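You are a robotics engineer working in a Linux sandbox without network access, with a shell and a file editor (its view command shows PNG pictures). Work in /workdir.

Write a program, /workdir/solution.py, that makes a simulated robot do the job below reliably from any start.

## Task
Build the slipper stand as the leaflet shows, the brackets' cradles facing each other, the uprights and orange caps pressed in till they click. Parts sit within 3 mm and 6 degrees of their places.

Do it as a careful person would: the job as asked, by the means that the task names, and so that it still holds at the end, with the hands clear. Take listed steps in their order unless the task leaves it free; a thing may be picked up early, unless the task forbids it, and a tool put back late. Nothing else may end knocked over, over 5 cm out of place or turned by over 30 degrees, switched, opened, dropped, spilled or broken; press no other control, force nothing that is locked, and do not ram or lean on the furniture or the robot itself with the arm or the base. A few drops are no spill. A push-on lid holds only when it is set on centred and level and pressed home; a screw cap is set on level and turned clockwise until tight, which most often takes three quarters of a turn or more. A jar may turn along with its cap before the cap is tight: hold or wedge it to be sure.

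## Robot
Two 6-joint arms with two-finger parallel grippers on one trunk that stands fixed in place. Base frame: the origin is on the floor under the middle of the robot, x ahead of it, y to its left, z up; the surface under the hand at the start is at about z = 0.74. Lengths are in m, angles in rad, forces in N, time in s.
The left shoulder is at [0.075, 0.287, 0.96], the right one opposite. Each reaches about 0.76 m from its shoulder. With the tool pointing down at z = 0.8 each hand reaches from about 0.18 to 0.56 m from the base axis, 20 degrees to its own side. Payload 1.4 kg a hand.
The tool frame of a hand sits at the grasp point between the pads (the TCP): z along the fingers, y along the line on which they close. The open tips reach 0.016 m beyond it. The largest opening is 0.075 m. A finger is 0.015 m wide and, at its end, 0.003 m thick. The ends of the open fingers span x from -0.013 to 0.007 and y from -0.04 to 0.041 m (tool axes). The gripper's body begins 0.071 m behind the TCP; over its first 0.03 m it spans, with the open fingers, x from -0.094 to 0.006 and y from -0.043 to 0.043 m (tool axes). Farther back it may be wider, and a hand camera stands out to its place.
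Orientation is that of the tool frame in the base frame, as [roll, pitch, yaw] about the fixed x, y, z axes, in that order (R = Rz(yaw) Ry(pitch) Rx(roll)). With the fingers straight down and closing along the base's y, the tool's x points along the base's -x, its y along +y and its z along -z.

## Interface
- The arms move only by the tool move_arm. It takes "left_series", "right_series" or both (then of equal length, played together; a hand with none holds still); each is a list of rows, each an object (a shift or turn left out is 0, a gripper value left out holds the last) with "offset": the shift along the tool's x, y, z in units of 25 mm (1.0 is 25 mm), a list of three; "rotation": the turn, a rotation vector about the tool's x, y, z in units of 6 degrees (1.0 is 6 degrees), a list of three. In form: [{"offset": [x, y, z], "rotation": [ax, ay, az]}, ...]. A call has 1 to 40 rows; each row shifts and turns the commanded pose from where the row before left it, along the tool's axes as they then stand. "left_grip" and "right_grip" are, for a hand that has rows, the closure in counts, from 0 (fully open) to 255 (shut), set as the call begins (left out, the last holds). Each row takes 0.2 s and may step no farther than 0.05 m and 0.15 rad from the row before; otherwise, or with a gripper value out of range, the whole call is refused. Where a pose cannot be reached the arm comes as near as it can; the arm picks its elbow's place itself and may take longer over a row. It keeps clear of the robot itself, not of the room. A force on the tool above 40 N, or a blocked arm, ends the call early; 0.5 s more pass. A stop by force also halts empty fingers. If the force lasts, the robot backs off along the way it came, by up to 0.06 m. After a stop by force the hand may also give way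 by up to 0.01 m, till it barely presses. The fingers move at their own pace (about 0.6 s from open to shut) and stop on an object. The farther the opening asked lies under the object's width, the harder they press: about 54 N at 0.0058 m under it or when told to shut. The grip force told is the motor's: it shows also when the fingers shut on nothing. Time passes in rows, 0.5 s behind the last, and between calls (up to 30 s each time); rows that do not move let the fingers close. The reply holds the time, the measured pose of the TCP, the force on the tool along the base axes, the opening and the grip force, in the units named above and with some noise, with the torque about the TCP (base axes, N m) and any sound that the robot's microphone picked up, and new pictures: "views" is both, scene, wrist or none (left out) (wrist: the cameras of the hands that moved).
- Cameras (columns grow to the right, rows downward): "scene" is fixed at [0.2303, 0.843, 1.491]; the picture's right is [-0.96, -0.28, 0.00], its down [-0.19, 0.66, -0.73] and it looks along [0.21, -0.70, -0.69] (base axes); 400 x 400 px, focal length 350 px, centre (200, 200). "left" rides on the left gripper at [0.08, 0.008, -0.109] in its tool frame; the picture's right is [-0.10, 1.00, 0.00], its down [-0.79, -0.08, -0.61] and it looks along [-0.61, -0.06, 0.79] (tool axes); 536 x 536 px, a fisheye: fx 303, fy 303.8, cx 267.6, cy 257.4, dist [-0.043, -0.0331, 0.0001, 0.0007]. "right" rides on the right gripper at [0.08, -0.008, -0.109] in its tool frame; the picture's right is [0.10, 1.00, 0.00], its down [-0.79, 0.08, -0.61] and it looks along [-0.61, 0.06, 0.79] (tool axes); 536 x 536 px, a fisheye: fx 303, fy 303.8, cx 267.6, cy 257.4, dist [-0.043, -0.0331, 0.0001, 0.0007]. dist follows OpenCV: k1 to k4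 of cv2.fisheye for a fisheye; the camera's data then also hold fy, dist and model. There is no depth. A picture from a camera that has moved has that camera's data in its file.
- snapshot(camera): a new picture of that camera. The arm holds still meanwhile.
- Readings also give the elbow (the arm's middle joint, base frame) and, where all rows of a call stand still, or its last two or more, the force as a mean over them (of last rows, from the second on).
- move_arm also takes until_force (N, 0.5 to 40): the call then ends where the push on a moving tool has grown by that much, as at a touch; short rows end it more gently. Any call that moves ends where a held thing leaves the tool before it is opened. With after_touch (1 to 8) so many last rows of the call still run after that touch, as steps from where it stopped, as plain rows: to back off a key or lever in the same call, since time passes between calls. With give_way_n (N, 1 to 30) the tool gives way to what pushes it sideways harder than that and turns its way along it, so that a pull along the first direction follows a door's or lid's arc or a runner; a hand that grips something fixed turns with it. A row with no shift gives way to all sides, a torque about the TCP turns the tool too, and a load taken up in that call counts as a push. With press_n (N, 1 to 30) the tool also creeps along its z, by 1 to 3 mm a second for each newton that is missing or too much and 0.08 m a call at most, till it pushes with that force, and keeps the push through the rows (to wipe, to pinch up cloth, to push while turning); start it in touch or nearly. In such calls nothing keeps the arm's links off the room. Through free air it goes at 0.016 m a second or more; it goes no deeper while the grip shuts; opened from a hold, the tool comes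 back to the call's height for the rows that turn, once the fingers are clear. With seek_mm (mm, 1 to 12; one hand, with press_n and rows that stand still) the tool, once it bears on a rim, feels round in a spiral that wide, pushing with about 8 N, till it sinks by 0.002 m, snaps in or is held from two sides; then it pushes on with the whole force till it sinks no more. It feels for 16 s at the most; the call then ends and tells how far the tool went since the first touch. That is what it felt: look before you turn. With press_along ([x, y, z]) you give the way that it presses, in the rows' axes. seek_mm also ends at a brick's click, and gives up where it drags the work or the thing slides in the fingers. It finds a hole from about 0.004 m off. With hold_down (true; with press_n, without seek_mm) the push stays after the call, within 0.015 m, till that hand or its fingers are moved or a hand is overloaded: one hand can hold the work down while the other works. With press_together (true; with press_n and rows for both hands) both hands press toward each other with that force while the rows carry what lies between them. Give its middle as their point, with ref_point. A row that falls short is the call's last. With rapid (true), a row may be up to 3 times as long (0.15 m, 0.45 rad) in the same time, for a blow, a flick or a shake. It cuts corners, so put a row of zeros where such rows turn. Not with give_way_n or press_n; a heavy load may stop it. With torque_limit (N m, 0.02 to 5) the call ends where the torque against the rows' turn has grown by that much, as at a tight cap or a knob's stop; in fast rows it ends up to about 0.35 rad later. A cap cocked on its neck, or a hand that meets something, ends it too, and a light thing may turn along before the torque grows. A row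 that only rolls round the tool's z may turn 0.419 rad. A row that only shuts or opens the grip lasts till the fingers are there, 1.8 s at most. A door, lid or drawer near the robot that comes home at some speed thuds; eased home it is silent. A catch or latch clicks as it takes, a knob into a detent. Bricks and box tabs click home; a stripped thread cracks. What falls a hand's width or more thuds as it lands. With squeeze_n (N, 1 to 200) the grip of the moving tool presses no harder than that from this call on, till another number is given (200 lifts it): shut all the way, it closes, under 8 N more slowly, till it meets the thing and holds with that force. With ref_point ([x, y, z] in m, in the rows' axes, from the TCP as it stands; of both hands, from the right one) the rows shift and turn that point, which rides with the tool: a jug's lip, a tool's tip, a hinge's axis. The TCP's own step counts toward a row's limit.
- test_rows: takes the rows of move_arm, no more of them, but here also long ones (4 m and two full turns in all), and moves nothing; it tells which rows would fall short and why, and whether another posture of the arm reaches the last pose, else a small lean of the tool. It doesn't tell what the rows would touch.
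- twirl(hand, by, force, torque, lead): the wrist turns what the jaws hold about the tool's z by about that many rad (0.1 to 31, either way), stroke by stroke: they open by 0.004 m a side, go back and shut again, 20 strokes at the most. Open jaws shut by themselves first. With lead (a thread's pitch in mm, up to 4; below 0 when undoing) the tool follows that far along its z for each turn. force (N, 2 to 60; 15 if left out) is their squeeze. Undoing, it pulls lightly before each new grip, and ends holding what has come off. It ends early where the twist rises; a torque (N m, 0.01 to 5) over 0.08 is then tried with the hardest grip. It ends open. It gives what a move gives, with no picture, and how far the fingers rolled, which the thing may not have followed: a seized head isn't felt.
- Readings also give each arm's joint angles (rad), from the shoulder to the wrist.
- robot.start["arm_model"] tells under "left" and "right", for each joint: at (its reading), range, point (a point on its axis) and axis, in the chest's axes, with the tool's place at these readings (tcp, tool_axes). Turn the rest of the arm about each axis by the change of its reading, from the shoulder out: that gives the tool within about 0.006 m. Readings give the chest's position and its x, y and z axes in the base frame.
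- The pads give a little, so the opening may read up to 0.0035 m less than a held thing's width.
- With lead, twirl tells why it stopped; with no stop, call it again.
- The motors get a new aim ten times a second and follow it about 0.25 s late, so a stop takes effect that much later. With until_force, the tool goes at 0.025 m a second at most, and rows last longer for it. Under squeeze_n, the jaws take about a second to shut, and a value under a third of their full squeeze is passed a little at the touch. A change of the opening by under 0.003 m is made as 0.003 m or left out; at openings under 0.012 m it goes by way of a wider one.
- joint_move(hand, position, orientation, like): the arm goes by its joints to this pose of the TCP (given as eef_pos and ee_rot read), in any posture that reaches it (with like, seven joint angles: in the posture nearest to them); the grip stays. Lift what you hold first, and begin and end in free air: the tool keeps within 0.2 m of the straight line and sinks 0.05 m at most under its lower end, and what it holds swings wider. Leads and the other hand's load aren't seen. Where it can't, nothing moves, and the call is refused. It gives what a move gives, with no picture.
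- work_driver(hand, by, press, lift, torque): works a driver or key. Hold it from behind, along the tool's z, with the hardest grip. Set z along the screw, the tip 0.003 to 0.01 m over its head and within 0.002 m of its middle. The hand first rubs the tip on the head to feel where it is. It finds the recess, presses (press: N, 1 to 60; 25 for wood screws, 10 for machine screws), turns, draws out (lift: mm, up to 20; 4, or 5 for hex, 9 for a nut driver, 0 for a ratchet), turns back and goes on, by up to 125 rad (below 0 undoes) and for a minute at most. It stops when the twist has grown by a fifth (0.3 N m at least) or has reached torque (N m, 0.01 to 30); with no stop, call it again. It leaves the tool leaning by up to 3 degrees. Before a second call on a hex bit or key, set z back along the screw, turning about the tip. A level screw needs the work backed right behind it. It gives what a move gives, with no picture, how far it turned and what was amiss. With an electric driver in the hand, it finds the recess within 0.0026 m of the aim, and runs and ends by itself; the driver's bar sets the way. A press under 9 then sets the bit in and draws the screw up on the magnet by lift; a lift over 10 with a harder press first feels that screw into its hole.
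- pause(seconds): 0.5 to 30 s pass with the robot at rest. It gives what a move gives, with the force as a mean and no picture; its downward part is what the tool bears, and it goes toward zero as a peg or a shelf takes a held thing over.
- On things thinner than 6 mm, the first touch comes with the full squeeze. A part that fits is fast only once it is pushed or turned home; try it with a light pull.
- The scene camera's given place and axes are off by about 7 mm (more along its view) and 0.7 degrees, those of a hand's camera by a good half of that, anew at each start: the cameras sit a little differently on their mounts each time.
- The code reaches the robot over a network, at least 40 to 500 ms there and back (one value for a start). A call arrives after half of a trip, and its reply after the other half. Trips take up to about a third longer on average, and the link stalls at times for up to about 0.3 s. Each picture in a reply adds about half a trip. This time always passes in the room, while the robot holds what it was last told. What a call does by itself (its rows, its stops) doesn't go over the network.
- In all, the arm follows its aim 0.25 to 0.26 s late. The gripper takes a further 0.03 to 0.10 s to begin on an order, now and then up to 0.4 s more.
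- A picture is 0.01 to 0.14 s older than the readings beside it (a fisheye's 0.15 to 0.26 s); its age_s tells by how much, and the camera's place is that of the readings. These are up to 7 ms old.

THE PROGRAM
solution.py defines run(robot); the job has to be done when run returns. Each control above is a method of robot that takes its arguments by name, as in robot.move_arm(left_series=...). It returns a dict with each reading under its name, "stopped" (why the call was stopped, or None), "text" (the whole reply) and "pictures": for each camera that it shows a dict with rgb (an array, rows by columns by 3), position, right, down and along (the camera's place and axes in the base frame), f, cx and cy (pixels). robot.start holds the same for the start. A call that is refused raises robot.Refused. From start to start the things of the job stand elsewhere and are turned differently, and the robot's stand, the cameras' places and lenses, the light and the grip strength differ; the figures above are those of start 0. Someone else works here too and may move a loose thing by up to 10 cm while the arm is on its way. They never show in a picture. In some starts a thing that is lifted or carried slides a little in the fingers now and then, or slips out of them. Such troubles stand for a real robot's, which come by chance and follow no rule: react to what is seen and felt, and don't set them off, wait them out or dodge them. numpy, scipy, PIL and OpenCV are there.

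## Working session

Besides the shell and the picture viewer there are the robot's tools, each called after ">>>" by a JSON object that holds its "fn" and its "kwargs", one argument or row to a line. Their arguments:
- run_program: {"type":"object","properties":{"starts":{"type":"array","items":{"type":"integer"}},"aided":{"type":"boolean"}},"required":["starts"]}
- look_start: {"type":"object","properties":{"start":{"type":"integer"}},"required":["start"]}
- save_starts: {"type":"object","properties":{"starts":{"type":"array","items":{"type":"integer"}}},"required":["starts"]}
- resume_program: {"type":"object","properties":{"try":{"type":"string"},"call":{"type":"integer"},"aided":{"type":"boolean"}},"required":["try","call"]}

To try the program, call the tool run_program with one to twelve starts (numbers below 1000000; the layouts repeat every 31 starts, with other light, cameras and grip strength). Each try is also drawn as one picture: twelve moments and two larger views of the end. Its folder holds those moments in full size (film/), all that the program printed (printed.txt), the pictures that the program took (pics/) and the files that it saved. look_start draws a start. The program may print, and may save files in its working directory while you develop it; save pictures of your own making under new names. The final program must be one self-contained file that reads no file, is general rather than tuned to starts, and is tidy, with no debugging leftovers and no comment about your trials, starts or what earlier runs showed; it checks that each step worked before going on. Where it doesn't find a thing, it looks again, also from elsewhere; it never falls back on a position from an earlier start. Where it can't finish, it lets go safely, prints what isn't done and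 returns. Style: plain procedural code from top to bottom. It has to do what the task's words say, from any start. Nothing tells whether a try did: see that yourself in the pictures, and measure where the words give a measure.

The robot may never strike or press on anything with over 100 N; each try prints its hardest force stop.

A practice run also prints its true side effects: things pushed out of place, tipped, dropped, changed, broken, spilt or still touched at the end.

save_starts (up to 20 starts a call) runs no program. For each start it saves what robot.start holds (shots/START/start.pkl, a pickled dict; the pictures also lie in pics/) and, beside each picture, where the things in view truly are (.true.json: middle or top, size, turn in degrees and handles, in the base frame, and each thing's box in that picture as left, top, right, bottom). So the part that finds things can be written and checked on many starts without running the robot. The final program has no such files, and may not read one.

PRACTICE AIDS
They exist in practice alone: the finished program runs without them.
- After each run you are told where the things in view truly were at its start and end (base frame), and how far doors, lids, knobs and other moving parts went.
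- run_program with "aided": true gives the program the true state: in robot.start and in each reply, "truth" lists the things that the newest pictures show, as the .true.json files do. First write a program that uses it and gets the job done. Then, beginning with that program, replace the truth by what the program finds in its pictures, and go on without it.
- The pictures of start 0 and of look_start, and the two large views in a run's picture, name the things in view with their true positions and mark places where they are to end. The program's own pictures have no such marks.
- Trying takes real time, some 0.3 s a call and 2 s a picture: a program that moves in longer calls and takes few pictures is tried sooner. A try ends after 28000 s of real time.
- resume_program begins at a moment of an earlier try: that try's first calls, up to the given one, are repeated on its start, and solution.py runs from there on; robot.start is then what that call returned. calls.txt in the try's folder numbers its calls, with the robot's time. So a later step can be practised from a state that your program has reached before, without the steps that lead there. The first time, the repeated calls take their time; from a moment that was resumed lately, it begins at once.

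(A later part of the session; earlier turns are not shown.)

```bash
cd /workdir; cat layouts.txt | head -120; cat dev/e3.py
```

```text
== start 0
   corner cap [0.024, 0.024, 0.024] (0.396 -0.195 0.764 y113 t0) (0.343 -0.085 0.764 y58 t180) (0.336 -0.179 0.764 y24 t0) (0.277 -0.136 0.764 y-152 t180)
   shelf rod [0.306, 0.012, 0.012] (0.420 0.381 0.768 y0 t8) (0.420 0.436 0.768 y0 t8) (0.420 0.491 0.768 y0 t8) (0.420 0.546 0.768 y0 t8)
   side bracket [0.025, 0.214, 0.04] (0.618 -0.089 0.752 y5 t90) (0.455 -0.114 0.772 y90 t0)
   slipper stand board [0.88, 0.34, 0.03] (0.420 0.160 0.755 y-90 t0)
   slipper stand bottom [0.324, 0.213, 0.046] (0.450 0.160 0.775 y-90 t0)
   upright tube [0.013, 0.013, 0.15] (0.455 -0.185 0.827 y-90 t0) (0.455 -0.245 0.827 y-90 t0) (0.535 -0.185 0.827 y-90 t0) (0.535 -0.245 0.827 y-90 t0)
== start 1
   corner cap [0.024, 0.024, 0.024] (0.317 -0.186 0.764 y38 t0) (0.404 -0.314 0.764 y-165 t0) (0.332 -0.363 0.764 y177 t0) (0.316 -0.293 0.764 y69 t0)
   shelf rod [0.306, 0.012, 0.012] (0.420 0.281 0.768 y0 t8) (0.420 0.336 0.768 y0 t8) (0.420 0.391 0.768 y0 t8) (0.420 0.446 0.768 y0 t8)
   side bracket [0.025, 0.214, 0.04] (0.455 -0.155 0.772 y-90 t0) (0.455 -0.214 0.772 y90 t0)
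   slipper stand board [0.88, 0.34, 0.03] (0.420 0.060 0.755 y-90 t0)
   slipper stand bottom [0.324, 0.213, 0.046] (0.450 0.060 0.775 y-90 t0)
   upright tube [0.013, 0.013, 0.15] (0.455 -0.285 0.827 y-90 t0) (0.455 -0.345 0.827 y-90 t0) (0.535 -0.285 0.827 y-90 t0) (0.535 -0.345 0.827 y-90 t0)
== start 2
   corner cap [0.024, 0.024, 0.024] (0.343 -0.121 0.764 y-32 t0) (0.383 -0.208 0.764 y-115 t0) (0.398 -0.285 0.764 y45 t0) (0.328 -0.262 0.764 y35 t0)
   shelf rod [0.306, 0.012, 0.012] (0.420 0.331 0.768 y0 t8) (0.420 0.386 0.768 y0 t8) (0.420 0.441 0.768 y0 t8) (0.420 0.496 0.768 y0 t8)
   side bracket [0.025, 0.214, 0.04] (0.238 -0.239 0.768 y8 t14) (0.455 -0.164 0.772 y90 t0)
   slipper stand board [0.88, 0.34, 0.03] (0.420 0.110 0.755 y-90 t0)
   slipper stand bottom [0.324, 0.213, 0.046] (0.450 0.110 0.775 y-90 t0)
   upright tube [0.013, 0.013, 0.15] (0.455 -0.235 0.827 y-90 t0) (0.455 -0.295 0.827 y-90 t0) (0.535 -0.235 0.827 y-90 t0) (0.535 -0.295 0.827 y-90 t0)
== start 3
   corner cap [0.024, 0.024, 0.024] (0.452 -0.205 0.764 y76 t0) (0.402 -0.147 0.764 y57 t0) (0.444 -0.310 0.764 y150 t0) (0.354 -0.319 0.764 y76 t0)
   shelf rod [0.306, 0.012, 0.012] (0.470 0.331 0.768 y0 t8) (0.470 0.386 0.768 y0 t8) (0.470 0.441 0.768 y0 t8) (0.470 0.496 0.768 y0 t8)
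   side bracket [0.025, 0.214, 0.04] (0.505 -0.106 0.772 y-90 t0) (0.586 -0.165 0.770 y92 t1)
   slipper stand board [0.88, 0.34, 0.03] (0.470 0.110 0.755 y-90 t0)
   slipper stand bottom [0.324, 0.213, 0.046] (0.500 0.110 0.775 y-90 t0)
   upright tube [0.013, 0.013, 0.15] (0.505 -0.235 0.827 y-90 t0) (0.505 -0.295 0.827 y-90 t0) (0.585 -0.235 0.827 y-90 t0) (0.585 -0.295 0.827 y-90 t0)
== start 4
   corner cap [0.024, 0.024, 0.024] (0.450 -0.358 0.764 y178 t0) (0.495 -0.432 0.764 y139 t0) (0.409 -0.348 0.764 y91 t0) (0.438 -0.458 0.764 y28 t0)
   shelf rod [0.306, 0.012, 0.012] (0.520 0.181 0.768 y0 t8) (0.520 0.236 0.768 y0 t8) (0.520 0.291 0.768 y0 t8) (0.520 0.346 0.768 y0 t8)
   side bracket [0.025, 0.214, 0.04] (0.555 -0.256 0.772 y-90 t0) (0.555 -0.314 0.772 y90 t0)
   upright tube [0.013, 0.013, 0.15] (0.555 -0.385 0.827 y-90 t0) (0.555 -0.445 0.827 y-90 t0) (0.635 -0.385 0.827 y-90 t0) (0.635 -0.445 0.827 y-90 t0)
== start 5
   corner cap [0.024, 0.024, 0.024] (0.517 -0.409 0.764 y-64 t0) (0.474 -0.406 0.764 y105 t0) (0.416 -0.416 0.764 y90 t0) (0.493 -0.316 0.764 y-8 t0)
   shelf rod [0.306, 0.012, 0.012] (0.520 0.231 0.768 y0 t8) (0.520 0.286 0.768 y0 t8) (0.520 0.341 0.768 y0 t8) (0.520 0.396 0.768 y0 t8)
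   side bracket [0.025, 0.214, 0.04] (0.555 -0.206 0.772 y-90 t0) (0.555 -0.264 0.772 y90 t0)
   slipper stand bottom [0.324, 0.213, 0.046] (0.550 0.010 0.775 y-90 t0)
   upright tube [0.013, 0.013, 0.15] (0.555 -0.335 0.827 y-90 t0) (0.555 -0.395 0.827 y-90 t0) (0.635 -0.335 0.827 y-90 t0) (0.635 -0.395 0.827 y-90 t0)
== start 6
   corner cap [0.024, 0.024, 0.024] (0.370 -0.299 0.764 y-3 t0) (0.370 -0.200 0.764 y77 t0) (0.296 -0.264 0.764 y40 t0) (0.533 -0.233 0.764 y87 t0)
   shelf rod [0.306, 0.012, 0.012] (0.420 0.281 0.768 y0 t8) (0.420 0.336 0.768 y0 t8) (0.420 0.391 0.768 y0 t8) (0.420 0.446 0.768 y0 t8)
   side bracket [0.025, 0.214, 0.04] (0.455 -0.156 0.772 y-90 t0) (0.422 -0.369 0.769 y-1 t2)
   slipper stand board [0.88, 0.34, 0.03] (0.420 0.060 0.755 y-90 t0)
   slipper stand bottom [0.324, 0.213, 0.046] (0.450 0.060 0.775 y-90 t0)
   upright tube [0.013, 0.013, 0.15] (0.455 -0.285 0.827 y-90 t0) (0.455 -0.345 0.827 y-90 t0) (0.535 -0.285 0.827 y-90 t0) (0.535 -0.345 0.827 y-90 t0)
== start 7
   corner cap [0.024, 0.024, 0.024] (0.298 -0.301 0.764 y91 t0) (0.411 -0.341 0.764 y-3 t0) (0.340 -0.295 0.764 y-132 t0) (0.359 -0.412 0.764 y-95 t0)
   shelf rod [0.306, 0.012, 0.012] (0.420 0.231 0.768 y0 t8) (0.420 0.286 0.768 y0 t8) (0.420 0.341 0.768 y0 t8) (0.420 0.396 0.768 y0 t8)
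   side bracket [0.025, 0.214, 0.04] (0.455 -0.206 0.772 y-90 t0) (0.521 -0.273 0.770 y-93 t1)
   slipper stand board [0.88, 0.34, 0.03] (0.420 0.010 0.755 y-90 t0)
   slipper stand bottom [0.324, 0.213, 0.046] (0.450 0.010 0.775 y-90 t0)
   upright tube [0.013, 0.013, 0.15] (0.455 -0.335 0.827 y-90 t0) (0.455 -0.395 0.827 y-90 t0) (0.535 -0.335 0.827 y-90 t0) (0.535 -0.395 0.827 y-90 t0)
== start 8
   corner cap [0.024, 0.024, 0.024] (0.310 -0.224 0.764 y-127 t0) (0.357 -0.223 0.764 y-47 t0) (0.326 -0.309 0.764 y1 t0) (0.260 -0.264 0.764 y-15 t93)
   shelf rod [0.306, 0.012, 0.012] (0.370 0.331 0.768 y0 t8) (0.370 0.386 0.768 y0 t8) (0.370 0.441 0.768 y0 t8) (0.370 0.496 0.768 y0 t8)
   side bracket [0.025, 0.214, 0.04] (0.405 -0.105 0.772 y-90 t0) (0.405 -0.164 0.772 y90 t0)
   slipper stand board [0.88, 0.34, 0.03] (0.370 0.110 0.755 y-90 t0)
   slipper stand bottom [0.324, 0.213, 0.046] (0.400 0.110 0.775 y-90 t0)
   upright tube [0.013, 0.013, 0.15] (0.405 -0.235 0.827 y-90 t0) (0.405 -0.295 0.827 y-90 t0) (0.485 -0.235 0.827 y-90 t0) (0.485 -0.295 0.827 y-90 t0)
== start 9
   corner cap [0.024, 0.024, 0.024] (0.320 -0.220 0.764 y146 t0) (0.339 -0.321 0.764 y102 t0) (0.446 -0.202 0.764 y92 t0) (0.232 -0.143 0.764 y21 t93)
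   shelf rod [0.306, 0.012, 0.012] (0.370 0.331 0.768 y0 t8) (0.370 0.386 0.768 y0 t8) (0.370 0.441 0.768 y0 t8) (0.370 0.496 0.768 y0 t8)
   side bracket [0.025, 0.214, 0.04] (0.405 -0.106 0.772 y-90 t0) (0.405 -0.164 0.772 y90 t0)
   slipper stand board [0.88, 0.34, 0.03] (0.370 0.110 0.755 y-90 t0)
   slipper stand bottom [0.324, 0.213, 0.046] (0.400 0.110 0.775 y-90 t0)
   upright tube [0.013, 0.013, 0.15] (0.405 -0.235 0.827 y-90 t0) (0.405 -0.295 0.827 y-90 t0) (0.485 -0.235 0.827 y-90 t0) (0.485 -0.295 0.827 y-90 t0)
== start 10
   corner cap [0.024, 0.024, 0.024] (0.415 -0.204 0.764 y123 t0) (0.337 -0.251 0.764 y-30 t0) (0.362 -0.183 0.764 y156 t0) (0.410 -0.257 0.764 y-3 t0)
   shelf rod [0.306, 0.012, 0.012] (0.420 0.381 0.768 y0 t8) (0.420 0.436 0.768 y0 t8) (0.420 0.491 0.768 y0 t8) (0.420 0.546 0.768 y0 t8)
   side bracket [0.025, 0.214, 0.04] (0.455 -0.056 0.772 y-90 t0) (0.455 -0.114 0.772 y90 t0)
   slipper stand bottom [0.324, 0.213, 0.046] (0.450 0.160 0.775 y-90 t0)
   stiff brush [0.163, 0.063, 0.084] (0.171 -0.798 0.802 y79 t0)
   upright tube [0.013, 0.013, 0.15] (0.455 -0.185 0.827 y-90 t0) (0.455 -0.245 0.827 y-90 t0) (0.535 -0.185 0.827 y-90 t0) (0.535 -0.245 0.827 y-90 t0)
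== start 11
   corner cap [0.024, 0.024, 0.024] (0.356 -0.166 0.764 y125 t0) (0.345 -0.125 0.768 y-90 t0) (0.457 -0.251 0.764 y-98 t0) (0.381 -0.241 0.764 y-176 t0)
   shelf rod [0.306, 0.012, 0.012] (0.470 0.381 0.768 y0 t8) (0.470 0.436 0.768 y0 t8) (0.470 0.491 0.768 y0 t8) (0.470 0.546 0.768 y0 t8)
   side bracket [0.025, 0.214, 0.04] (0.505 -0.055 0.772 y-90 t0) (0.505 -0.114 0.772 y90 t0)
   slipper stand board [0.88, 0.34, 0.03] (0.470 0.160 0.755 y-90 t0)
   slipper stand bottom [0.324, 0.213, 0.046] (0.500 0.160 0.775 y-90 t0)
   upright tube [0.013, 0.013, 0.15] (0.505 -0.185 0.827 y-90 t0) (0.505 -0.245 0.827 y-90 t0) (0.585 -0.185 0.827 y-90 t0) (0.585 -0.245 0.827 y-90 t0)
== start 12
   corner cap [0.024, 0.024, 0.024] (0.478 -0.212 0.764 y62 t0) (0.344 -0.366 0.764 y-33 t0) (0.542 -0.255 0.764 y103 t0) (0.583 -0.211 0.764 y145 t0)
   shelf rod [0.306, 0.012, 0.012] (0.470 0.281 0.768 y0 t8) (0.470 0.336 0.768 y0 t8) (0.470 0.391 0.768 y0 t8) (0.470 0.446 0.768 y0 t8)
   side bracket [0.025, 0.214, 0.04] (0.305 -0.229 0.770 y-13 t10) (0.410 -0.314 0.770 y-7 t1)
   slipper stand board [0.88, 0.34, 0.03] (0.470 0.060 0.755 y-90 t0)
   slipper stand bottom [0.324, 0.213, 0.046] (0.500 0.060 0.775 y-90 t0)
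   upright tube [0.013, 0.013, 0.15] (0.505 -0.285 0.827 y-90 t0) (0.505 -0.345 0.827 y-90 t0) (0.585 -0.285 0.827 y-90 t0) (0.585 -0.345 0.827 y-90 t0)
== start 13
   corner cap [0.024, 0.024, 0.024] (0.415 -0.234 0.764 y64 t0) (0.473 -0.358 0.764 y134 t0) (0.413 -0.429 0.764 y165 t0) (0.458 -0.415 0.764 y116 t0)
   shelf rod [0.306, 0.012, 0.012] (0.520 0.231 0.768 y0 t8) (0.520 0.286 0.768 y0 t8) (0.520 0.341 0.768 y0 t8) (0.520 0.396 0.768 y0 t8)
   side bracket [0.025, 0.214, 0.04] (0.555 -0.206 0.772 y-90 t0) (0.555 -0.264 0.772 y90 t0)
   upright tube [0.013, 0.013, 0.15] (0.555 -0.335 0.827 y-90 t0) (0.555 -0.395 0.827 y-90 t0) (0.635 -0.335 0.827 y-90 t0) (0.635 -0.395 0.827 y-90 t0)
== start 14
   corner cap [0.024, 0.024, 0.024] (0.458 -0.375 0.764 y164 t0) (0.457 -0.320 0.764 y29 t0) (0.405 -0.362 0.764 y-11 t93) (0.453 -0.506 0.751 y-82 t55)
   shelf rod [0.306, 0.012, 0.012] (0.520 0.231 0.768 y0 t8) (0.520 0.286 0.768 y0 t8) (0.520 0.341 0.768 y0 t8) (0.520 0.396 0.768 y0 t8)
   side bracket [0.025, 0.214, 0.04] (0.555 -0.206 0.772 y-90 t0) (0.631 -0.268 0.770 y104 t1)
   upright tube [0.013, 0.013, 0.15] (0.555 -0.335 0.827 y-90 t0) (0.555 -0.395 0.827 y-90 t0) (0.635 -0.335 0.827 y-90 t0) (0.635 -0.395 0.827 y-90 t0)
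== start 15
   corner cap [0.024, 0.024, 0.024] (0.321 -0.360 0.764 y79 t0) (0.245 -0.275 0.768 y-90 t0) (0.256 -0.362 0.764 y-79 t0) (0.332 -0.407 0.764 y106 t0)
   shelf rod [0.306, 0.012, 0.012] (0.370 0.231 0.768 y0 t8) (0.370 0.286 0.768 y0 t8) (0.370 0.341 0.768 y0 t8) (0.370 0.396 0.768 y0 t8)
   side bracket [0.025, 0.214, 0.04] (0.475 -0.466 0.752 y-87 t90) (0.405 -0.264 0.772 y90 t0)
   slipper stand board [0.88, 0.34, 0.03] (0.370 0.010 0.755 y-90 t0)
   slipper stand bottom [0.324, 0.213, 0.046] (0.400 0.010 0.775 y-90 t0)
   upright tube [0.013, 0.013, 0.15] (0.405 -0.335 0.827 y-90 t0) (0.405 -0.395 0.827 y-90 t0) (0.485 -0.335 0.827 y-90 t0) (0.485 -0.395 0.827 y-90 t0)
== start 16
   corner cap [0.024, 0.024, 0.024] (0.286 -0.145 0.764 y141 t0) (0.419 -0.285 0.764 y-112 t0) (0.411 -0.230 0.764 y162 t0) (0.341 -0.296 0.764 y-126 t0)
   shelf rod [0.306, 0.012, 0.012] (0.420 0.331 0.768 y0 t8) (0.420 0.386 0.768 y0 t8) (0.420 0.441 0.768 y0 t8) (0.420 0.496 0.768 y0 t8)
   side bracket [0.025, 0.214, 0.04] (0.455 -0.106 0.772 y-90 t0) (0.455 -0.164 0.772 y90 t0)
   slipper stand board [0.88, 0.34, 0.03] (0.420 0.110 0.755 y-90 t0)
   slipper stand bottom [0.324, 0.213, 0.046] (0.450 0.110 0.775 y-90 t0)
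   upright tube [0.013, 0.013, 0.15] (0.455 -0.235 0.827 y-90 t0) (0.455 -0.295 0.827 y-90 t0) (0.535 -0.235 0.827 y-90 t0) (0.535 -0.295 0.827 y-90 t0)
== start 17
   corner cap [0.024, 0.024, 0.024] (0.352 -0.320 0.764 y64 t0) (0.319 -0.405 0.764 y32 t0) (0.285 -0.343 0.764 y169 t0) (0.446 -0.339 0.764 y87 t0)
   shelf rod [0.306, 0.012, 0.012] (0.370 0.231 0.768 y0 t8) (0.370 0.286 0.768 y0 t8) (0.370 0.341 0.768 y0 t8) (0.370 0.396 0.768 y0 t8)
   side bracket [0.025, 0.214, 0.04] (0.405 -0.205 0.772 y-90 t0) (0.495 -0.245 0.770 y89 t1)
   slipper stand board [0.88, 0.34, 0.03] (0.370 0.010 0.755 y-90 t0)
   slipper stand bottom [0.324, 0.213, 0.046] (0.400 0.010 0.775 y-90 t0)
   upright tube [0.013, 0.013, 0.15] (0.405 -0.335 0.827 y-90 t0) (0.405 -0.395 0.827 y-90 t0) (0.485 -0.335 0.827 y-90 t0) (0.485 -0.395 0.827 y-90 t0)
== start 18
def qread(r,h):
    p,R=pose(r,h); return ik(ARM[h],p,R,np.array(r[h+'_joint angles'])[JI])[0]
def goq(robot,h,q,n=1,still=0,**kw):
    rows=[];pa,Ra=CMD[h]
    for i in range(1,n+1):
        pb,Rb=fk(ARM[h],QC[h]+(q-QC[h])*i/n)[:2]; rows.append(step_row(pa,Ra,pb,Rb)); pa,Ra=pb,Rb
    r=robot.move_arm(**{h+'_series':rows+[{'offset':[0,0,0]}]*still},**kw)
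    CMD[h]=(pa,Ra); QC[h]=q; LOG.append((h,r,(pa,Ra,q)))
    return r
def show(tag,r,h):
    p,R=pose(r,h)
    print(tag,r['time_s'],p.round(4),'dq',((qread(r,h)-QC[h])*1000).round(0),'F',r[h+'_ft_force'],r[h+'_ft_torque'],r['stopped'] or '')
def run(robot):
    init(robot)
    h='right'
    go(robot,h,[0.42,-0.10,0.97],TR(10,25)); go(robot,h,[0.50,-0.05,0.95],TR(10,35))
    for g in (0,85,170,210,255):
        go(robot,h,*CMD[h],grip=g,still=4); snap(robot,h)
    q0=QC[h].copy()
    for sg,n in ((-1,14),(1,16),(-1,12)):
        for k in range(n):
            r=goq(robot,h,QC[h]+sg*0.005); print('step',((QC[h]-q0)*1000).round()[0],((qread(r,h)-q0)*1000).round(1))
    for t in (0.5,3,10):
        r=robot.pause(seconds=t); print('pause',t,((qread(r,h)-q0)*1000).round(1))
    p,R=np.array([0.36,0.0,0.88]),TR(30,20)
    r=robot.joint_move(hand=h,position=p.tolist(),orientation=Rot.from_matrix(R).as_euler('xyz').tolist())
    CMD[h]=(p,R); QC[h]=ik(ARM[h],p,R,QC[h])[0]; show('jm',r,h); print(r['text'].split('right_elbow')[1])
    r=go(robot,h,[0.34,0.0,0.82],TR(30,10)); show('go',r,h)
    r=go(robot,h,[0.34,0.0,0.79],TR(30,10)); show('go',r,h)
    for k in range(12):
        r=go(robot,h,CMD[h][0]+[0,0,-0.008],CMD[h][1],quiet=True); show('down %.3f'%CMD[h][0][2],r,h)
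        if r['stopped']: break
    r=go(robot,h,[0.34,0.0,0.80],TR(30,10)); show('go',r,h)
    r=go(robot,h,[0.34,0.0,0.72],TR(30,10),step=0.005,until_force=6,still=0); show('uf',r,h); print(r['text'].split('right_elbow')[1])
    r=go(robot,h,*CMD[h]); show('still',r,h)
    r=go(robot,h,CMD[h][0]+[0,0,0.03],CMD[h][1]); show('up30',r,h)
    r=go(robot,h,CMD[h][0]-[0,0,0.025],CMD[h][1]); show('down25',r,h)
    r=go(robot,h,*CMD[h],still=12,press_n=20); show('press',r,h); print(r['text'].split('right_elbow')[1])
    r=go(robot,h,*CMD[h]); show('still',r,h)
    r=go(robot,h,CMD[h][0]+[0,0,0.03],CMD[h][1]); show('up30',r,h)
    r=go(robot,h,CMD[h][0]+[0,0,0.03],CMD[h][1]); show('up30',r,h)
    h='left'
    go(robot,h,[0.42,0.40,0.97],TR(10,25)); go(robot,h,[0.58,0.42,0.95],TR(15,40))
    for g in (0,85,170,210,255):
        go(robot,h,*CMD[h],grip=g,still=4); snap(robot,h)
    save()
```

```bash
cd /workdir; sed -n 120,220p layouts.txt; ls runs/*; ls runs/005_start11/pics | head -50; cat dev/t5.py dev/zoom.py dev/mont.py
```

```text
== start 18
   corner cap [0.024, 0.024, 0.024] (0.395 -0.215 0.768 y-90 t0) (0.377 -0.302 0.764 y149 t93) (0.479 -0.334 0.764 y-103 t0) (0.488 -0.417 0.764 y158 t0)
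   shelf rod [0.306, 0.012, 0.012] (0.520 0.231 0.768 y0 t8) (0.520 0.286 0.768 y0 t8) (0.520 0.341 0.768 y0 t8) (0.520 0.396 0.768 y0 t8)
   side bracket [0.025, 0.214, 0.04] (0.555 -0.206 0.772 y-90 t0) (0.555 -0.264 0.772 y90 t0)
   upright tube [0.013, 0.013, 0.15] (0.555 -0.335 0.827 y-90 t0) (0.555 -0.395 0.827 y-90 t0) (0.635 -0.335 0.827 y-90 t0) (0.635 -0.395 0.827 y-90 t0)
== start 19
   corner cap [0.024, 0.024, 0.024] (0.266 -0.224 0.764 y-155 t0) (0.349 -0.260 0.764 y-37 t0) (0.350 -0.349 0.764 y83 t0) (0.280 -0.328 0.764 y-90 t0)
   shelf rod [0.306, 0.012, 0.012] (0.370 0.281 0.768 y0 t8) (0.370 0.336 0.768 y0 t8) (0.370 0.391 0.768 y0 t8) (0.370 0.446 0.768 y0 t8)
   side bracket [0.025, 0.214, 0.04] (0.405 -0.156 0.772 y-90 t0) (0.405 -0.214 0.772 y90 t0)
   slipper stand board [0.88, 0.34, 0.03] (0.370 0.060 0.755 y-90 t0)
   slipper stand bottom [0.324, 0.213, 0.046] (0.400 0.060 0.775 y-90 t0)
   upright tube [0.013, 0.013, 0.15] (0.405 -0.285 0.827 y-90 t0) (0.405 -0.345 0.827 y-90 t0) (0.485 -0.285 0.827 y-90 t0) (0.485 -0.345 0.827 y-90 t0)
== start 20
   corner cap [0.024, 0.024, 0.024] (0.369 -0.264 0.764 y75 t0) (0.385 -0.362 0.764 y-113 t0) (0.444 -0.372 0.764 y-110 t0) (0.377 -0.421 0.764 y-6 t0)
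   shelf rod [0.306, 0.012, 0.012] (0.470 0.181 0.768 y0 t8) (0.470 0.236 0.768 y0 t8) (0.470 0.291 0.768 y0 t8) (0.470 0.346 0.768 y0 t8)
   side bracket [0.025, 0.214, 0.04] (0.505 -0.256 0.772 y-90 t0) (0.505 -0.314 0.772 y90 t0)
   slipper stand board [0.88, 0.34, 0.03] (0.470 -0.040 0.755 y-90 t0)
   slipper stand bottom [0.324, 0.213, 0.046] (0.500 -0.040 0.775 y-90 t0)
   upright tube [0.013, 0.013, 0.15] (0.505 -0.385 0.827 y-90 t0) (0.505 -0.445 0.827 y-90 t0) (0.585 -0.385 0.827 y-90 t0) (0.585 -0.445 0.827 y-90 t0)
== start 21
   corner cap [0.024, 0.024, 0.024] (0.387 -0.332 0.764 y-88 t0) (0.490 -0.267 0.764 y38 t0) (0.359 -0.371 0.764 y-81 t0) (0.489 -0.319 0.764 y74 t0)
   shelf rod [0.306, 0.012, 0.012] (0.420 0.281 0.768 y0 t8) (0.420 0.336 0.768 y0 t8) (0.420 0.391 0.768 y0 t8) (0.420 0.446 0.768 y0 t8)
   side bracket [0.025, 0.214, 0.04] (0.455 -0.156 0.772 y-90 t0) (0.455 -0.214 0.772 y90 t0)
   slipper stand board [0.88, 0.34, 0.03] (0.420 0.060 0.755 y-90 t0)
   slipper stand bottom [0.324, 0.213, 0.046] (0.450 0.060 0.775 y-90 t0)
   upright tube [0.013, 0.013, 0.15] (0.455 -0.285 0.827 y-90 t0) (0.455 -0.345 0.827 y-90 t0) (0.535 -0.285 0.827 y-90 t0) (0.535 -0.345 0.827 y-90 t0)
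== start 22
   corner cap [0.024, 0.024, 0.024] (0.419 -0.235 0.764 y115 t0) (0.469 -0.399 0.764 y102 t0) (0.475 -0.332 0.764 y-5 t0) (0.373 -0.384 0.764 y-124 t180)
   shelf rod [0.306, 0.012, 0.012] (0.520 0.231 0.768 y0 t8) (0.520 0.286 0.768 y0 t8) (0.520 0.341 0.768 y0 t8) (0.520 0.396 0.768 y0 t8)
   side bracket [0.025, 0.214, 0.04] (0.555 -0.206 0.772 y-90 t0) (0.555 -0.264 0.772 y90 t0)
   upright tube [0.013, 0.013, 0.15] (0.555 -0.335 0.827 y-90 t0) (0.555 -0.395 0.827 y-90 t0) (0.635 -0.335 0.827 y-90 t0) (0.635 -0.395 0.827 y-90 t0)
== start 23
   corner cap [0.024, 0.024, 0.024] (0.391 -0.422 0.764 y130 t0) (0.428 -0.338 0.764 y-7 t0) (0.547 -0.374 0.764 y-174 t0) (0.446 -0.381 0.764 y45 t0)
   shelf rod [0.306, 0.012, 0.012] (0.470 0.231 0.768 y0 t8) (0.470 0.286 0.768 y0 t8) (0.470 0.341 0.768 y0 t8) (0.470 0.396 0.768 y0 t8)
   side bracket [0.025, 0.214, 0.04] (0.535 -0.196 0.772 y-94 t0) (0.505 -0.264 0.772 y90 t0)
   upright tube [0.013, 0.013, 0.15] (0.505 -0.335 0.827 y-90 t0) (0.505 -0.395 0.827 y-90 t0) (0.585 -0.335 0.827 y-90 t0) (0.585 -0.395 0.827 y-90 t0)
== start 24
   corner cap [0.024, 0.024, 0.024] (0.393 -0.226 0.764 y1 t0) (0.445 -0.208 0.764 y-154 t0) (0.452 -0.307 0.764 y-23 t0) (0.341 -0.196 0.764 y-155 t0)
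   shelf rod [0.306, 0.012, 0.012] (0.470 0.331 0.768 y0 t8) (0.470 0.386 0.768 y0 t8) (0.470 0.441 0.768 y0 t8) (0.470 0.496 0.768 y0 t8)
   side bracket [0.025, 0.214, 0.04] (0.505 -0.106 0.772 y-90 t0) (0.505 -0.164 0.772 y90 t0)
   slipper stand board [0.88, 0.34, 0.03] (0.470 0.110 0.755 y-90 t0)
   slipper stand bottom [0.324, 0.213, 0.046] (0.500 0.110 0.775 y-90 t0)
   upright tube [0.013, 0.013, 0.15] (0.505 -0.235 0.827 y-90 t0) (0.505 -0.295 0.827 y-90 t0) (0.585 -0.235 0.827 y-90 t0) (0.585 -0.295 0.827 y-90 t0)
== start 25
   corner cap [0.024, 0.024, 0.024] (0.312 -0.291 0.764 y-118 t0) (0.249 -0.142 0.764 y64 t0) (0.343 -0.213 0.764 y-5 t0) (0.299 -0.235 0.764 y-170 t0)
   shelf rod [0.306, 0.012, 0.012] (0.370 0.331 0.768 y0 t8) (0.370 0.386 0.768 y0 t8) (0.370 0.441 0.768 y0 t8) (0.370 0.496 0.768 y0 t8)
   side bracket [0.025, 0.214, 0.04] (0.388 -0.092 0.772 y91 t0) (0.405 -0.164 0.772 y90 t0)
   slipper stand board [0.88, 0.34, 0.03] (0.370 0.110 0.755 y-90 t0)
   slipper stand bottom [0.324, 0.213, 0.046] (0.400 0.110 0.775 y-90 t0)
   upright tube [0.013, 0.013, 0.15] (0.405 -0.235 0.827 y-90 t0) (0.405 -0.295 0.827 y-90 t0) (0.485 -0.235 0.827 y-90 t0) (0.485 -0.295 0.827 y-90 t0)
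== start 26
   corner cap [0.024, 0.024, 0.024] (0.533 -0.242 0.764 y93 t0) (0.541 -0.301 0.764 y-47 t0) (0.380 -0.212 0.764 y71 t0) (0.506 -0.455 0.751 y-164 t55)
   shelf rod [0.306, 0.012, 0.012] (0.470 0.281 0.768 y0 t8) (0.470 0.336 0.768 y0 t8) (0.470 0.391 0.768 y0 t8) (0.470 0.446 0.768 y0 t8)
   side bracket [0.025, 0.214, 0.04] (0.505 -0.156 0.772 y-90 t0) (0.443 -0.311 0.770 y178 t1)
   slipper stand board [0.88, 0.34, 0.03] (0.470 0.060 0.755 y-90 t0)
   slipper stand bottom [0.324, 0.213, 0.046] (0.500 0.060 0.775 y-90 t0)
   upright tube [0.013, 0.013, 0.15] (0.505 -0.285 0.827 y-90 t0) (0.505 -0.345 0.827 y-90 t0) (0.585 -0.285 0.827 y-90 t0) (0.585 -0.345 0.827 y-90 t0)
== start 27
   corner cap [0.024, 0.024, 0.024] (0.262 -0.077 0.764 y166 t0) (0.343 -0.269 0.764 y-70 t0) (0.324 -0.191 0.764 y-134 t0) (0.267 -0.272 0.764 y-71 t0)
   shelf rod [0.306, 0.012, 0.012] (0.370 0.381 0.768 y0 t8) (0.370 0.436 0.768 y0 t8) (0.370 0.491 0.768 y0 t8) (0.370 0.546 0.768 y0 t8)
   side bracket [0.025, 0.214, 0.04] (0.405 -0.056 0.772 y-90 t0) (0.405 -0.114 0.772 y90 t0)
   slipper stand board [0.88, 0.34, 0.03] (0.370 0.160 0.755 y-90 t0)
   slipper stand bottom [0.324, 0.213, 0.046] (0.400 0.160 0.775 y-90 t0)
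   upright tube [0.013, 0.013, 0.15] (0.405 -0.185 0.827 y-90 t0) (0.405 -0.245 0.827 y-90 t0) (0.485 -0.185 0.827 y-90 t0) (0.485 -0.245 0.827 y-90 t0)
== start 28
   corner cap [0.024, 0.024, 0.024] (0.395 -0.215 0.768 y-90 t0) (0.467 -0.418 0.764 y23 t0) (0.520 -0.421 0.764 y84 t0) (0.509 -0.307 0.764 y-29 t0)
   shelf rod [0.306, 0.012, 0.012] (0.520 0.231 0.768 y0 t8) (0.520 0.286 0.768 y0 t8) (0.520 0.341 0.768 y0 t8) (0.520 0.396 0.768 y0 t8)
   side bracket [0.025, 0.214, 0.04] (0.555 -0.206 0.772 y-90 t0) (0.555 -0.264 0.772 y90 t0)
   upright tube [0.013, 0.013, 0.15] (0.555 -0.335 0.827 y-90 t0) (0.555 -0.395 0.827 y-90 t0) (0.635 -0.335 0.827 y-90 t0) (0.635 -0.395 0.827 y-90 t0)
== start 29
   corner cap [0.024, 0.024, 0.024] (0.353 -0.178 0.764 y-24 t0) (0.295 -0.125 0.768 y-90 t0) (0.383 -0.233 0.764 y141 t0) (0.487 -0.244 0.764 y179 t0)
   shelf rod [0.306, 0.012, 0.012] (0.420 0.381 0.768 y0 t8) (0.420 0.436 0.768 y0 t8) (0.420 0.491 0.768 y0 t8) (0.420 0.546 0.768 y0 t8)
   side bracket [0.025, 0.214, 0.04] (0.455 -0.056 0.772 y-90 t0) (0.455 -0.114 0.772 y90 t0)
   slipper stand bottom [0.324, 0.213, 0.046] (0.450 0.160 0.775 y-90 t0)
   stiff brush [0.163, 0.063, 0.084] (0.171 -0.798 0.802 y79 t0)
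   upright tube [0.013, 0.013, 0.15] (0.455 -0.185 0.827 y-90 t0) (0.455 -0.245 0.827 y-90 t0) (0.535 -0.185 0.827 y-90 t0) (0.535 -0.245 0.827 y-90 t0)
== start 30
   corner cap [0.024, 0.024, 0.024] (0.358 -0.422 0.764 y47 t93) (0.345 -0.325 0.768 y-90 t0) (0.417 -0.335 0.764 y60 t0) (0.440 -0.387 0.764 y-112 t0)
   shelf rod [0.306, 0.012, 0.012] (0.470 0.181 0.768 y0 t8) (0.470 0.236 0.768 y0 t8) (0.470 0.291 0.768 y0 t8) (0.470 0.346 0.768 y0 t8)
   side bracket [0.025, 0.214, 0.04] (0.505 -0.255 0.772 y-90 t0) (0.581 -0.313 0.770 y85 t1)
   slipper stand board [0.88, 0.34, 0.03] (0.470 -0.040 0.755 y-90 t0)
   slipper stand bottom [0.324, 0.213, 0.046] (0.500 -0.040 0.775 y-90 t0)
   upright tube [0.013, 0.013, 0.15] (0.505 -0.385 0.827 y-90 t0) (0.505 -0.445 0.827 y-90 t0) (0.585 -0.385 0.827 y-90 t0) (0.585 -0.445 0.827 y-90 t0)
runs/002_start1:
pics

runs/004_start1:
calls.txt
film
film.png
log.pkl
pics
printed.txt
solution.py

runs/005_start11:
calls.txt
film
film.png
log.pkl
pics
printed.txt
solution.py

runs/006_start24:
calls.txt
film
film.png
log.pkl
pics
printed.txt
solution.py
000_left.json
000_left.png
000_right.json
000_right.png
000_scene.json
000_scene.png
002_right.json
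002_right.png
004_right.json
004_right.png
007_right.json
007_right.png
009_right.json
009_right.png
011_right.json
011_right.png
014_right.json
014_right.png
016_right.json
016_right.png
019_right.json
019_right.png
021_right.json
021_right.png
023_right.json
023_right.png
026_right.json
026_right.png
028_right.json
028_right.png
030_right.json
030_right.png
033_right.json
033_right.png
035_right.json
035_right.png
037_left.json
037_left.png
040_left.json
040_left.png
042_left.json
042_left.png
044_left.json
044_left.png
047_left.json
047_left.png
049_left.json
049_left.png
051_left.json
051_left.png
import pickle
from ba import *
from scipy.optimize import least_squares
np.set_printoptions(precision=1,suppress=True,linewidth=200)
g,views=pickle.load(open('ba11.pkl','rb'))
LOG=pickle.load(open('../runs/005_start11/log.pkl','rb')); st=LOG[0][1]
cm={id(r):c for _,r,c in LOG}; qc={r['time_s']:c[2] for _,r,c in LOG if c}
def grav(a,q):
    p,R,P,X=fk(a,q); pts=[(1,(P[1]+P[2])/2,1.4),(2,(P[2]+P[3])/2,0.9),(3,P[4],0.45),(4,P[5],0.4),(5,p+R@[-0.04,0,-0.08],0.7)]
    return np.array([sum(m*np.cross(c-P[i],[0,0,-9.81])@X[i] for j,c,m in pts if j>=i) for i in range(6)])
for h in ('right','left'):
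    a=make_arm(st,h); V=[v for v in views if v['h']==h]
    Q=[np.array(v['last'][h+'_joint angles'])[JI] for v in V]
    print('fk vs read',np.abs([np.r_[(fk(a,q)[0]-tool_pose(v['last'],h)[:3,3])*1000,np.degrees(logr(fk(a,q)[1]@tool_pose(v['last'],h)[:3,:3].T))*10] for q,v in zip(Q,V)]).max(0))
    M=[inv(tool_pose(v['last'],h))@cam_pose(v['pic']) for v in V]; print('mount',np.mean(M,0)[:3,3]*1000,np.std(M,0)[:3,3]*1000)
    Tq=[grav(a,q) for q in Q]; Sg=[np.sign(qc[v['last']['time_s']]-q) for q,v in zip(Q,V)]
    for mode in (0,1,2,3):
        def res(x,pr=True):
            out=[]
            for v,q,tq,sg in zip(V,Q,Tq,Sg):
                d=x[:6]+(mode&1)*x[12:18]*tq+(mode>>1)*x[18:24]*sg
                p0,R0,_,_=fk(a,q); p,R,_,_=fk(a,q+d)
                C=T4(R,p)@inv(T4(R0,p0))@cam_pose(v['pic'])@twist(x[6:12])
                out.append(np.r_[(v['C'][:3,3]-C[:3,3])*1000,np.degrees(logr(v['C'][:3,:3]@C[:3,:3].T))*5])
            return np.r_[np.ravel(out),x[:6]/0.05,x[6:9]/0.004,x[9:12]/0.007,x[12:18]/0.02,x[18:]/0.01] if pr else np.array(out)
        x=least_squares(res,np.zeros(24)).x; r=res(x,False); r[:,3:]/=5
        print(h,mode,'rms',r.std(0).round(2).tolist(),'off',x[:6]*1000,'mount',x[6:12]*1000,'flex',x[12:18]*1000,'lash',x[18:]*1000)
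    print(np.array(Tq).mean(0),np.array(Tq).std(0))
    print(np.c_[np.array([q-qc[v['last']['time_s']] for q,v in zip(Q,V)])*1000,np.array(Tq),r[:,:3],r[:,3:]*10])
import sys,cv2,numpy as np
def zoom(f,crop,k=3,g=0.55):
    im=cv2.imread(f) if isinstance(f,str) else f[:,:,::-1]
    x0,y0,x1,y1=crop
    im=cv2.resize(im[y0:y1,x0:x1],None,fx=k,fy=k,interpolation=cv2.INTER_CUBIC)
    return ((im/255.)**g*255).astype(np.uint8)
def tile(ims,cols):
    H=max(i.shape[0] for i in ims);W=max(i.shape[1] for i in ims)
    M=np.zeros((H*((len(ims)+cols-1)//cols),W*cols,3),np.uint8)
    for k,i in enumerate(ims): M[(k//cols)*H:(k//cols)*H+i.shape[0],(k%cols)*W:(k%cols)*W+i.shape[1]]=i
    return M
import sys
from PIL import Image, ImageDraw
def mont(files,out,cols=3,size=536,crop=None):
    rows=(len(files)+cols-1)//cols
    ims=[]
    for f in files:
        im=Image.open(f).convert('RGB') if isinstance(f,str) else Image.fromarray(f)
        if crop: im=im.crop(crop)
        im=im.resize((size,int(size*im.height/im.width)),Image.LANCZOS)
        if isinstance(f,str): ImageDraw.Draw(im).text((2,2),f.split('/')[-1],fill=(255,255,0))
        ims.append(im)
    H=max(i.height for i in ims)
    M=Image.new('RGB',(cols*size,rows*H))
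    for i,im in enumerate(ims): M.paste(im,((i%cols)*size,(i//cols)*H))
    M.save(out)
if __name__=='__main__':
    a=sys.argv
    crop=tuple(map(int,a[4].split(','))) if a[4]!='-' else None
    mont(a[5:],a[1],int(a[2]),int(a[3]),crop)
```

View /workdir/start0/pics/000_scene.png

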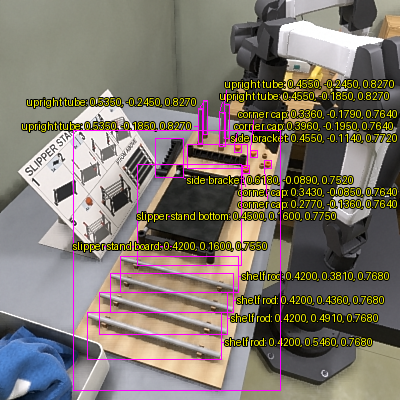

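```bash
cd /workdir; ls v; ls runs/005_start11/pics/*.png | wc -l; python dev/mont.py v/m.png 4 400 - $(ls runs/005_start11/pics/*_right.png | head -16)
```

```text
a.png
b.png
left0.png
left1.png
m0.png
m1.png
right0.png
right1.png
s0.png
s1.png
31
```

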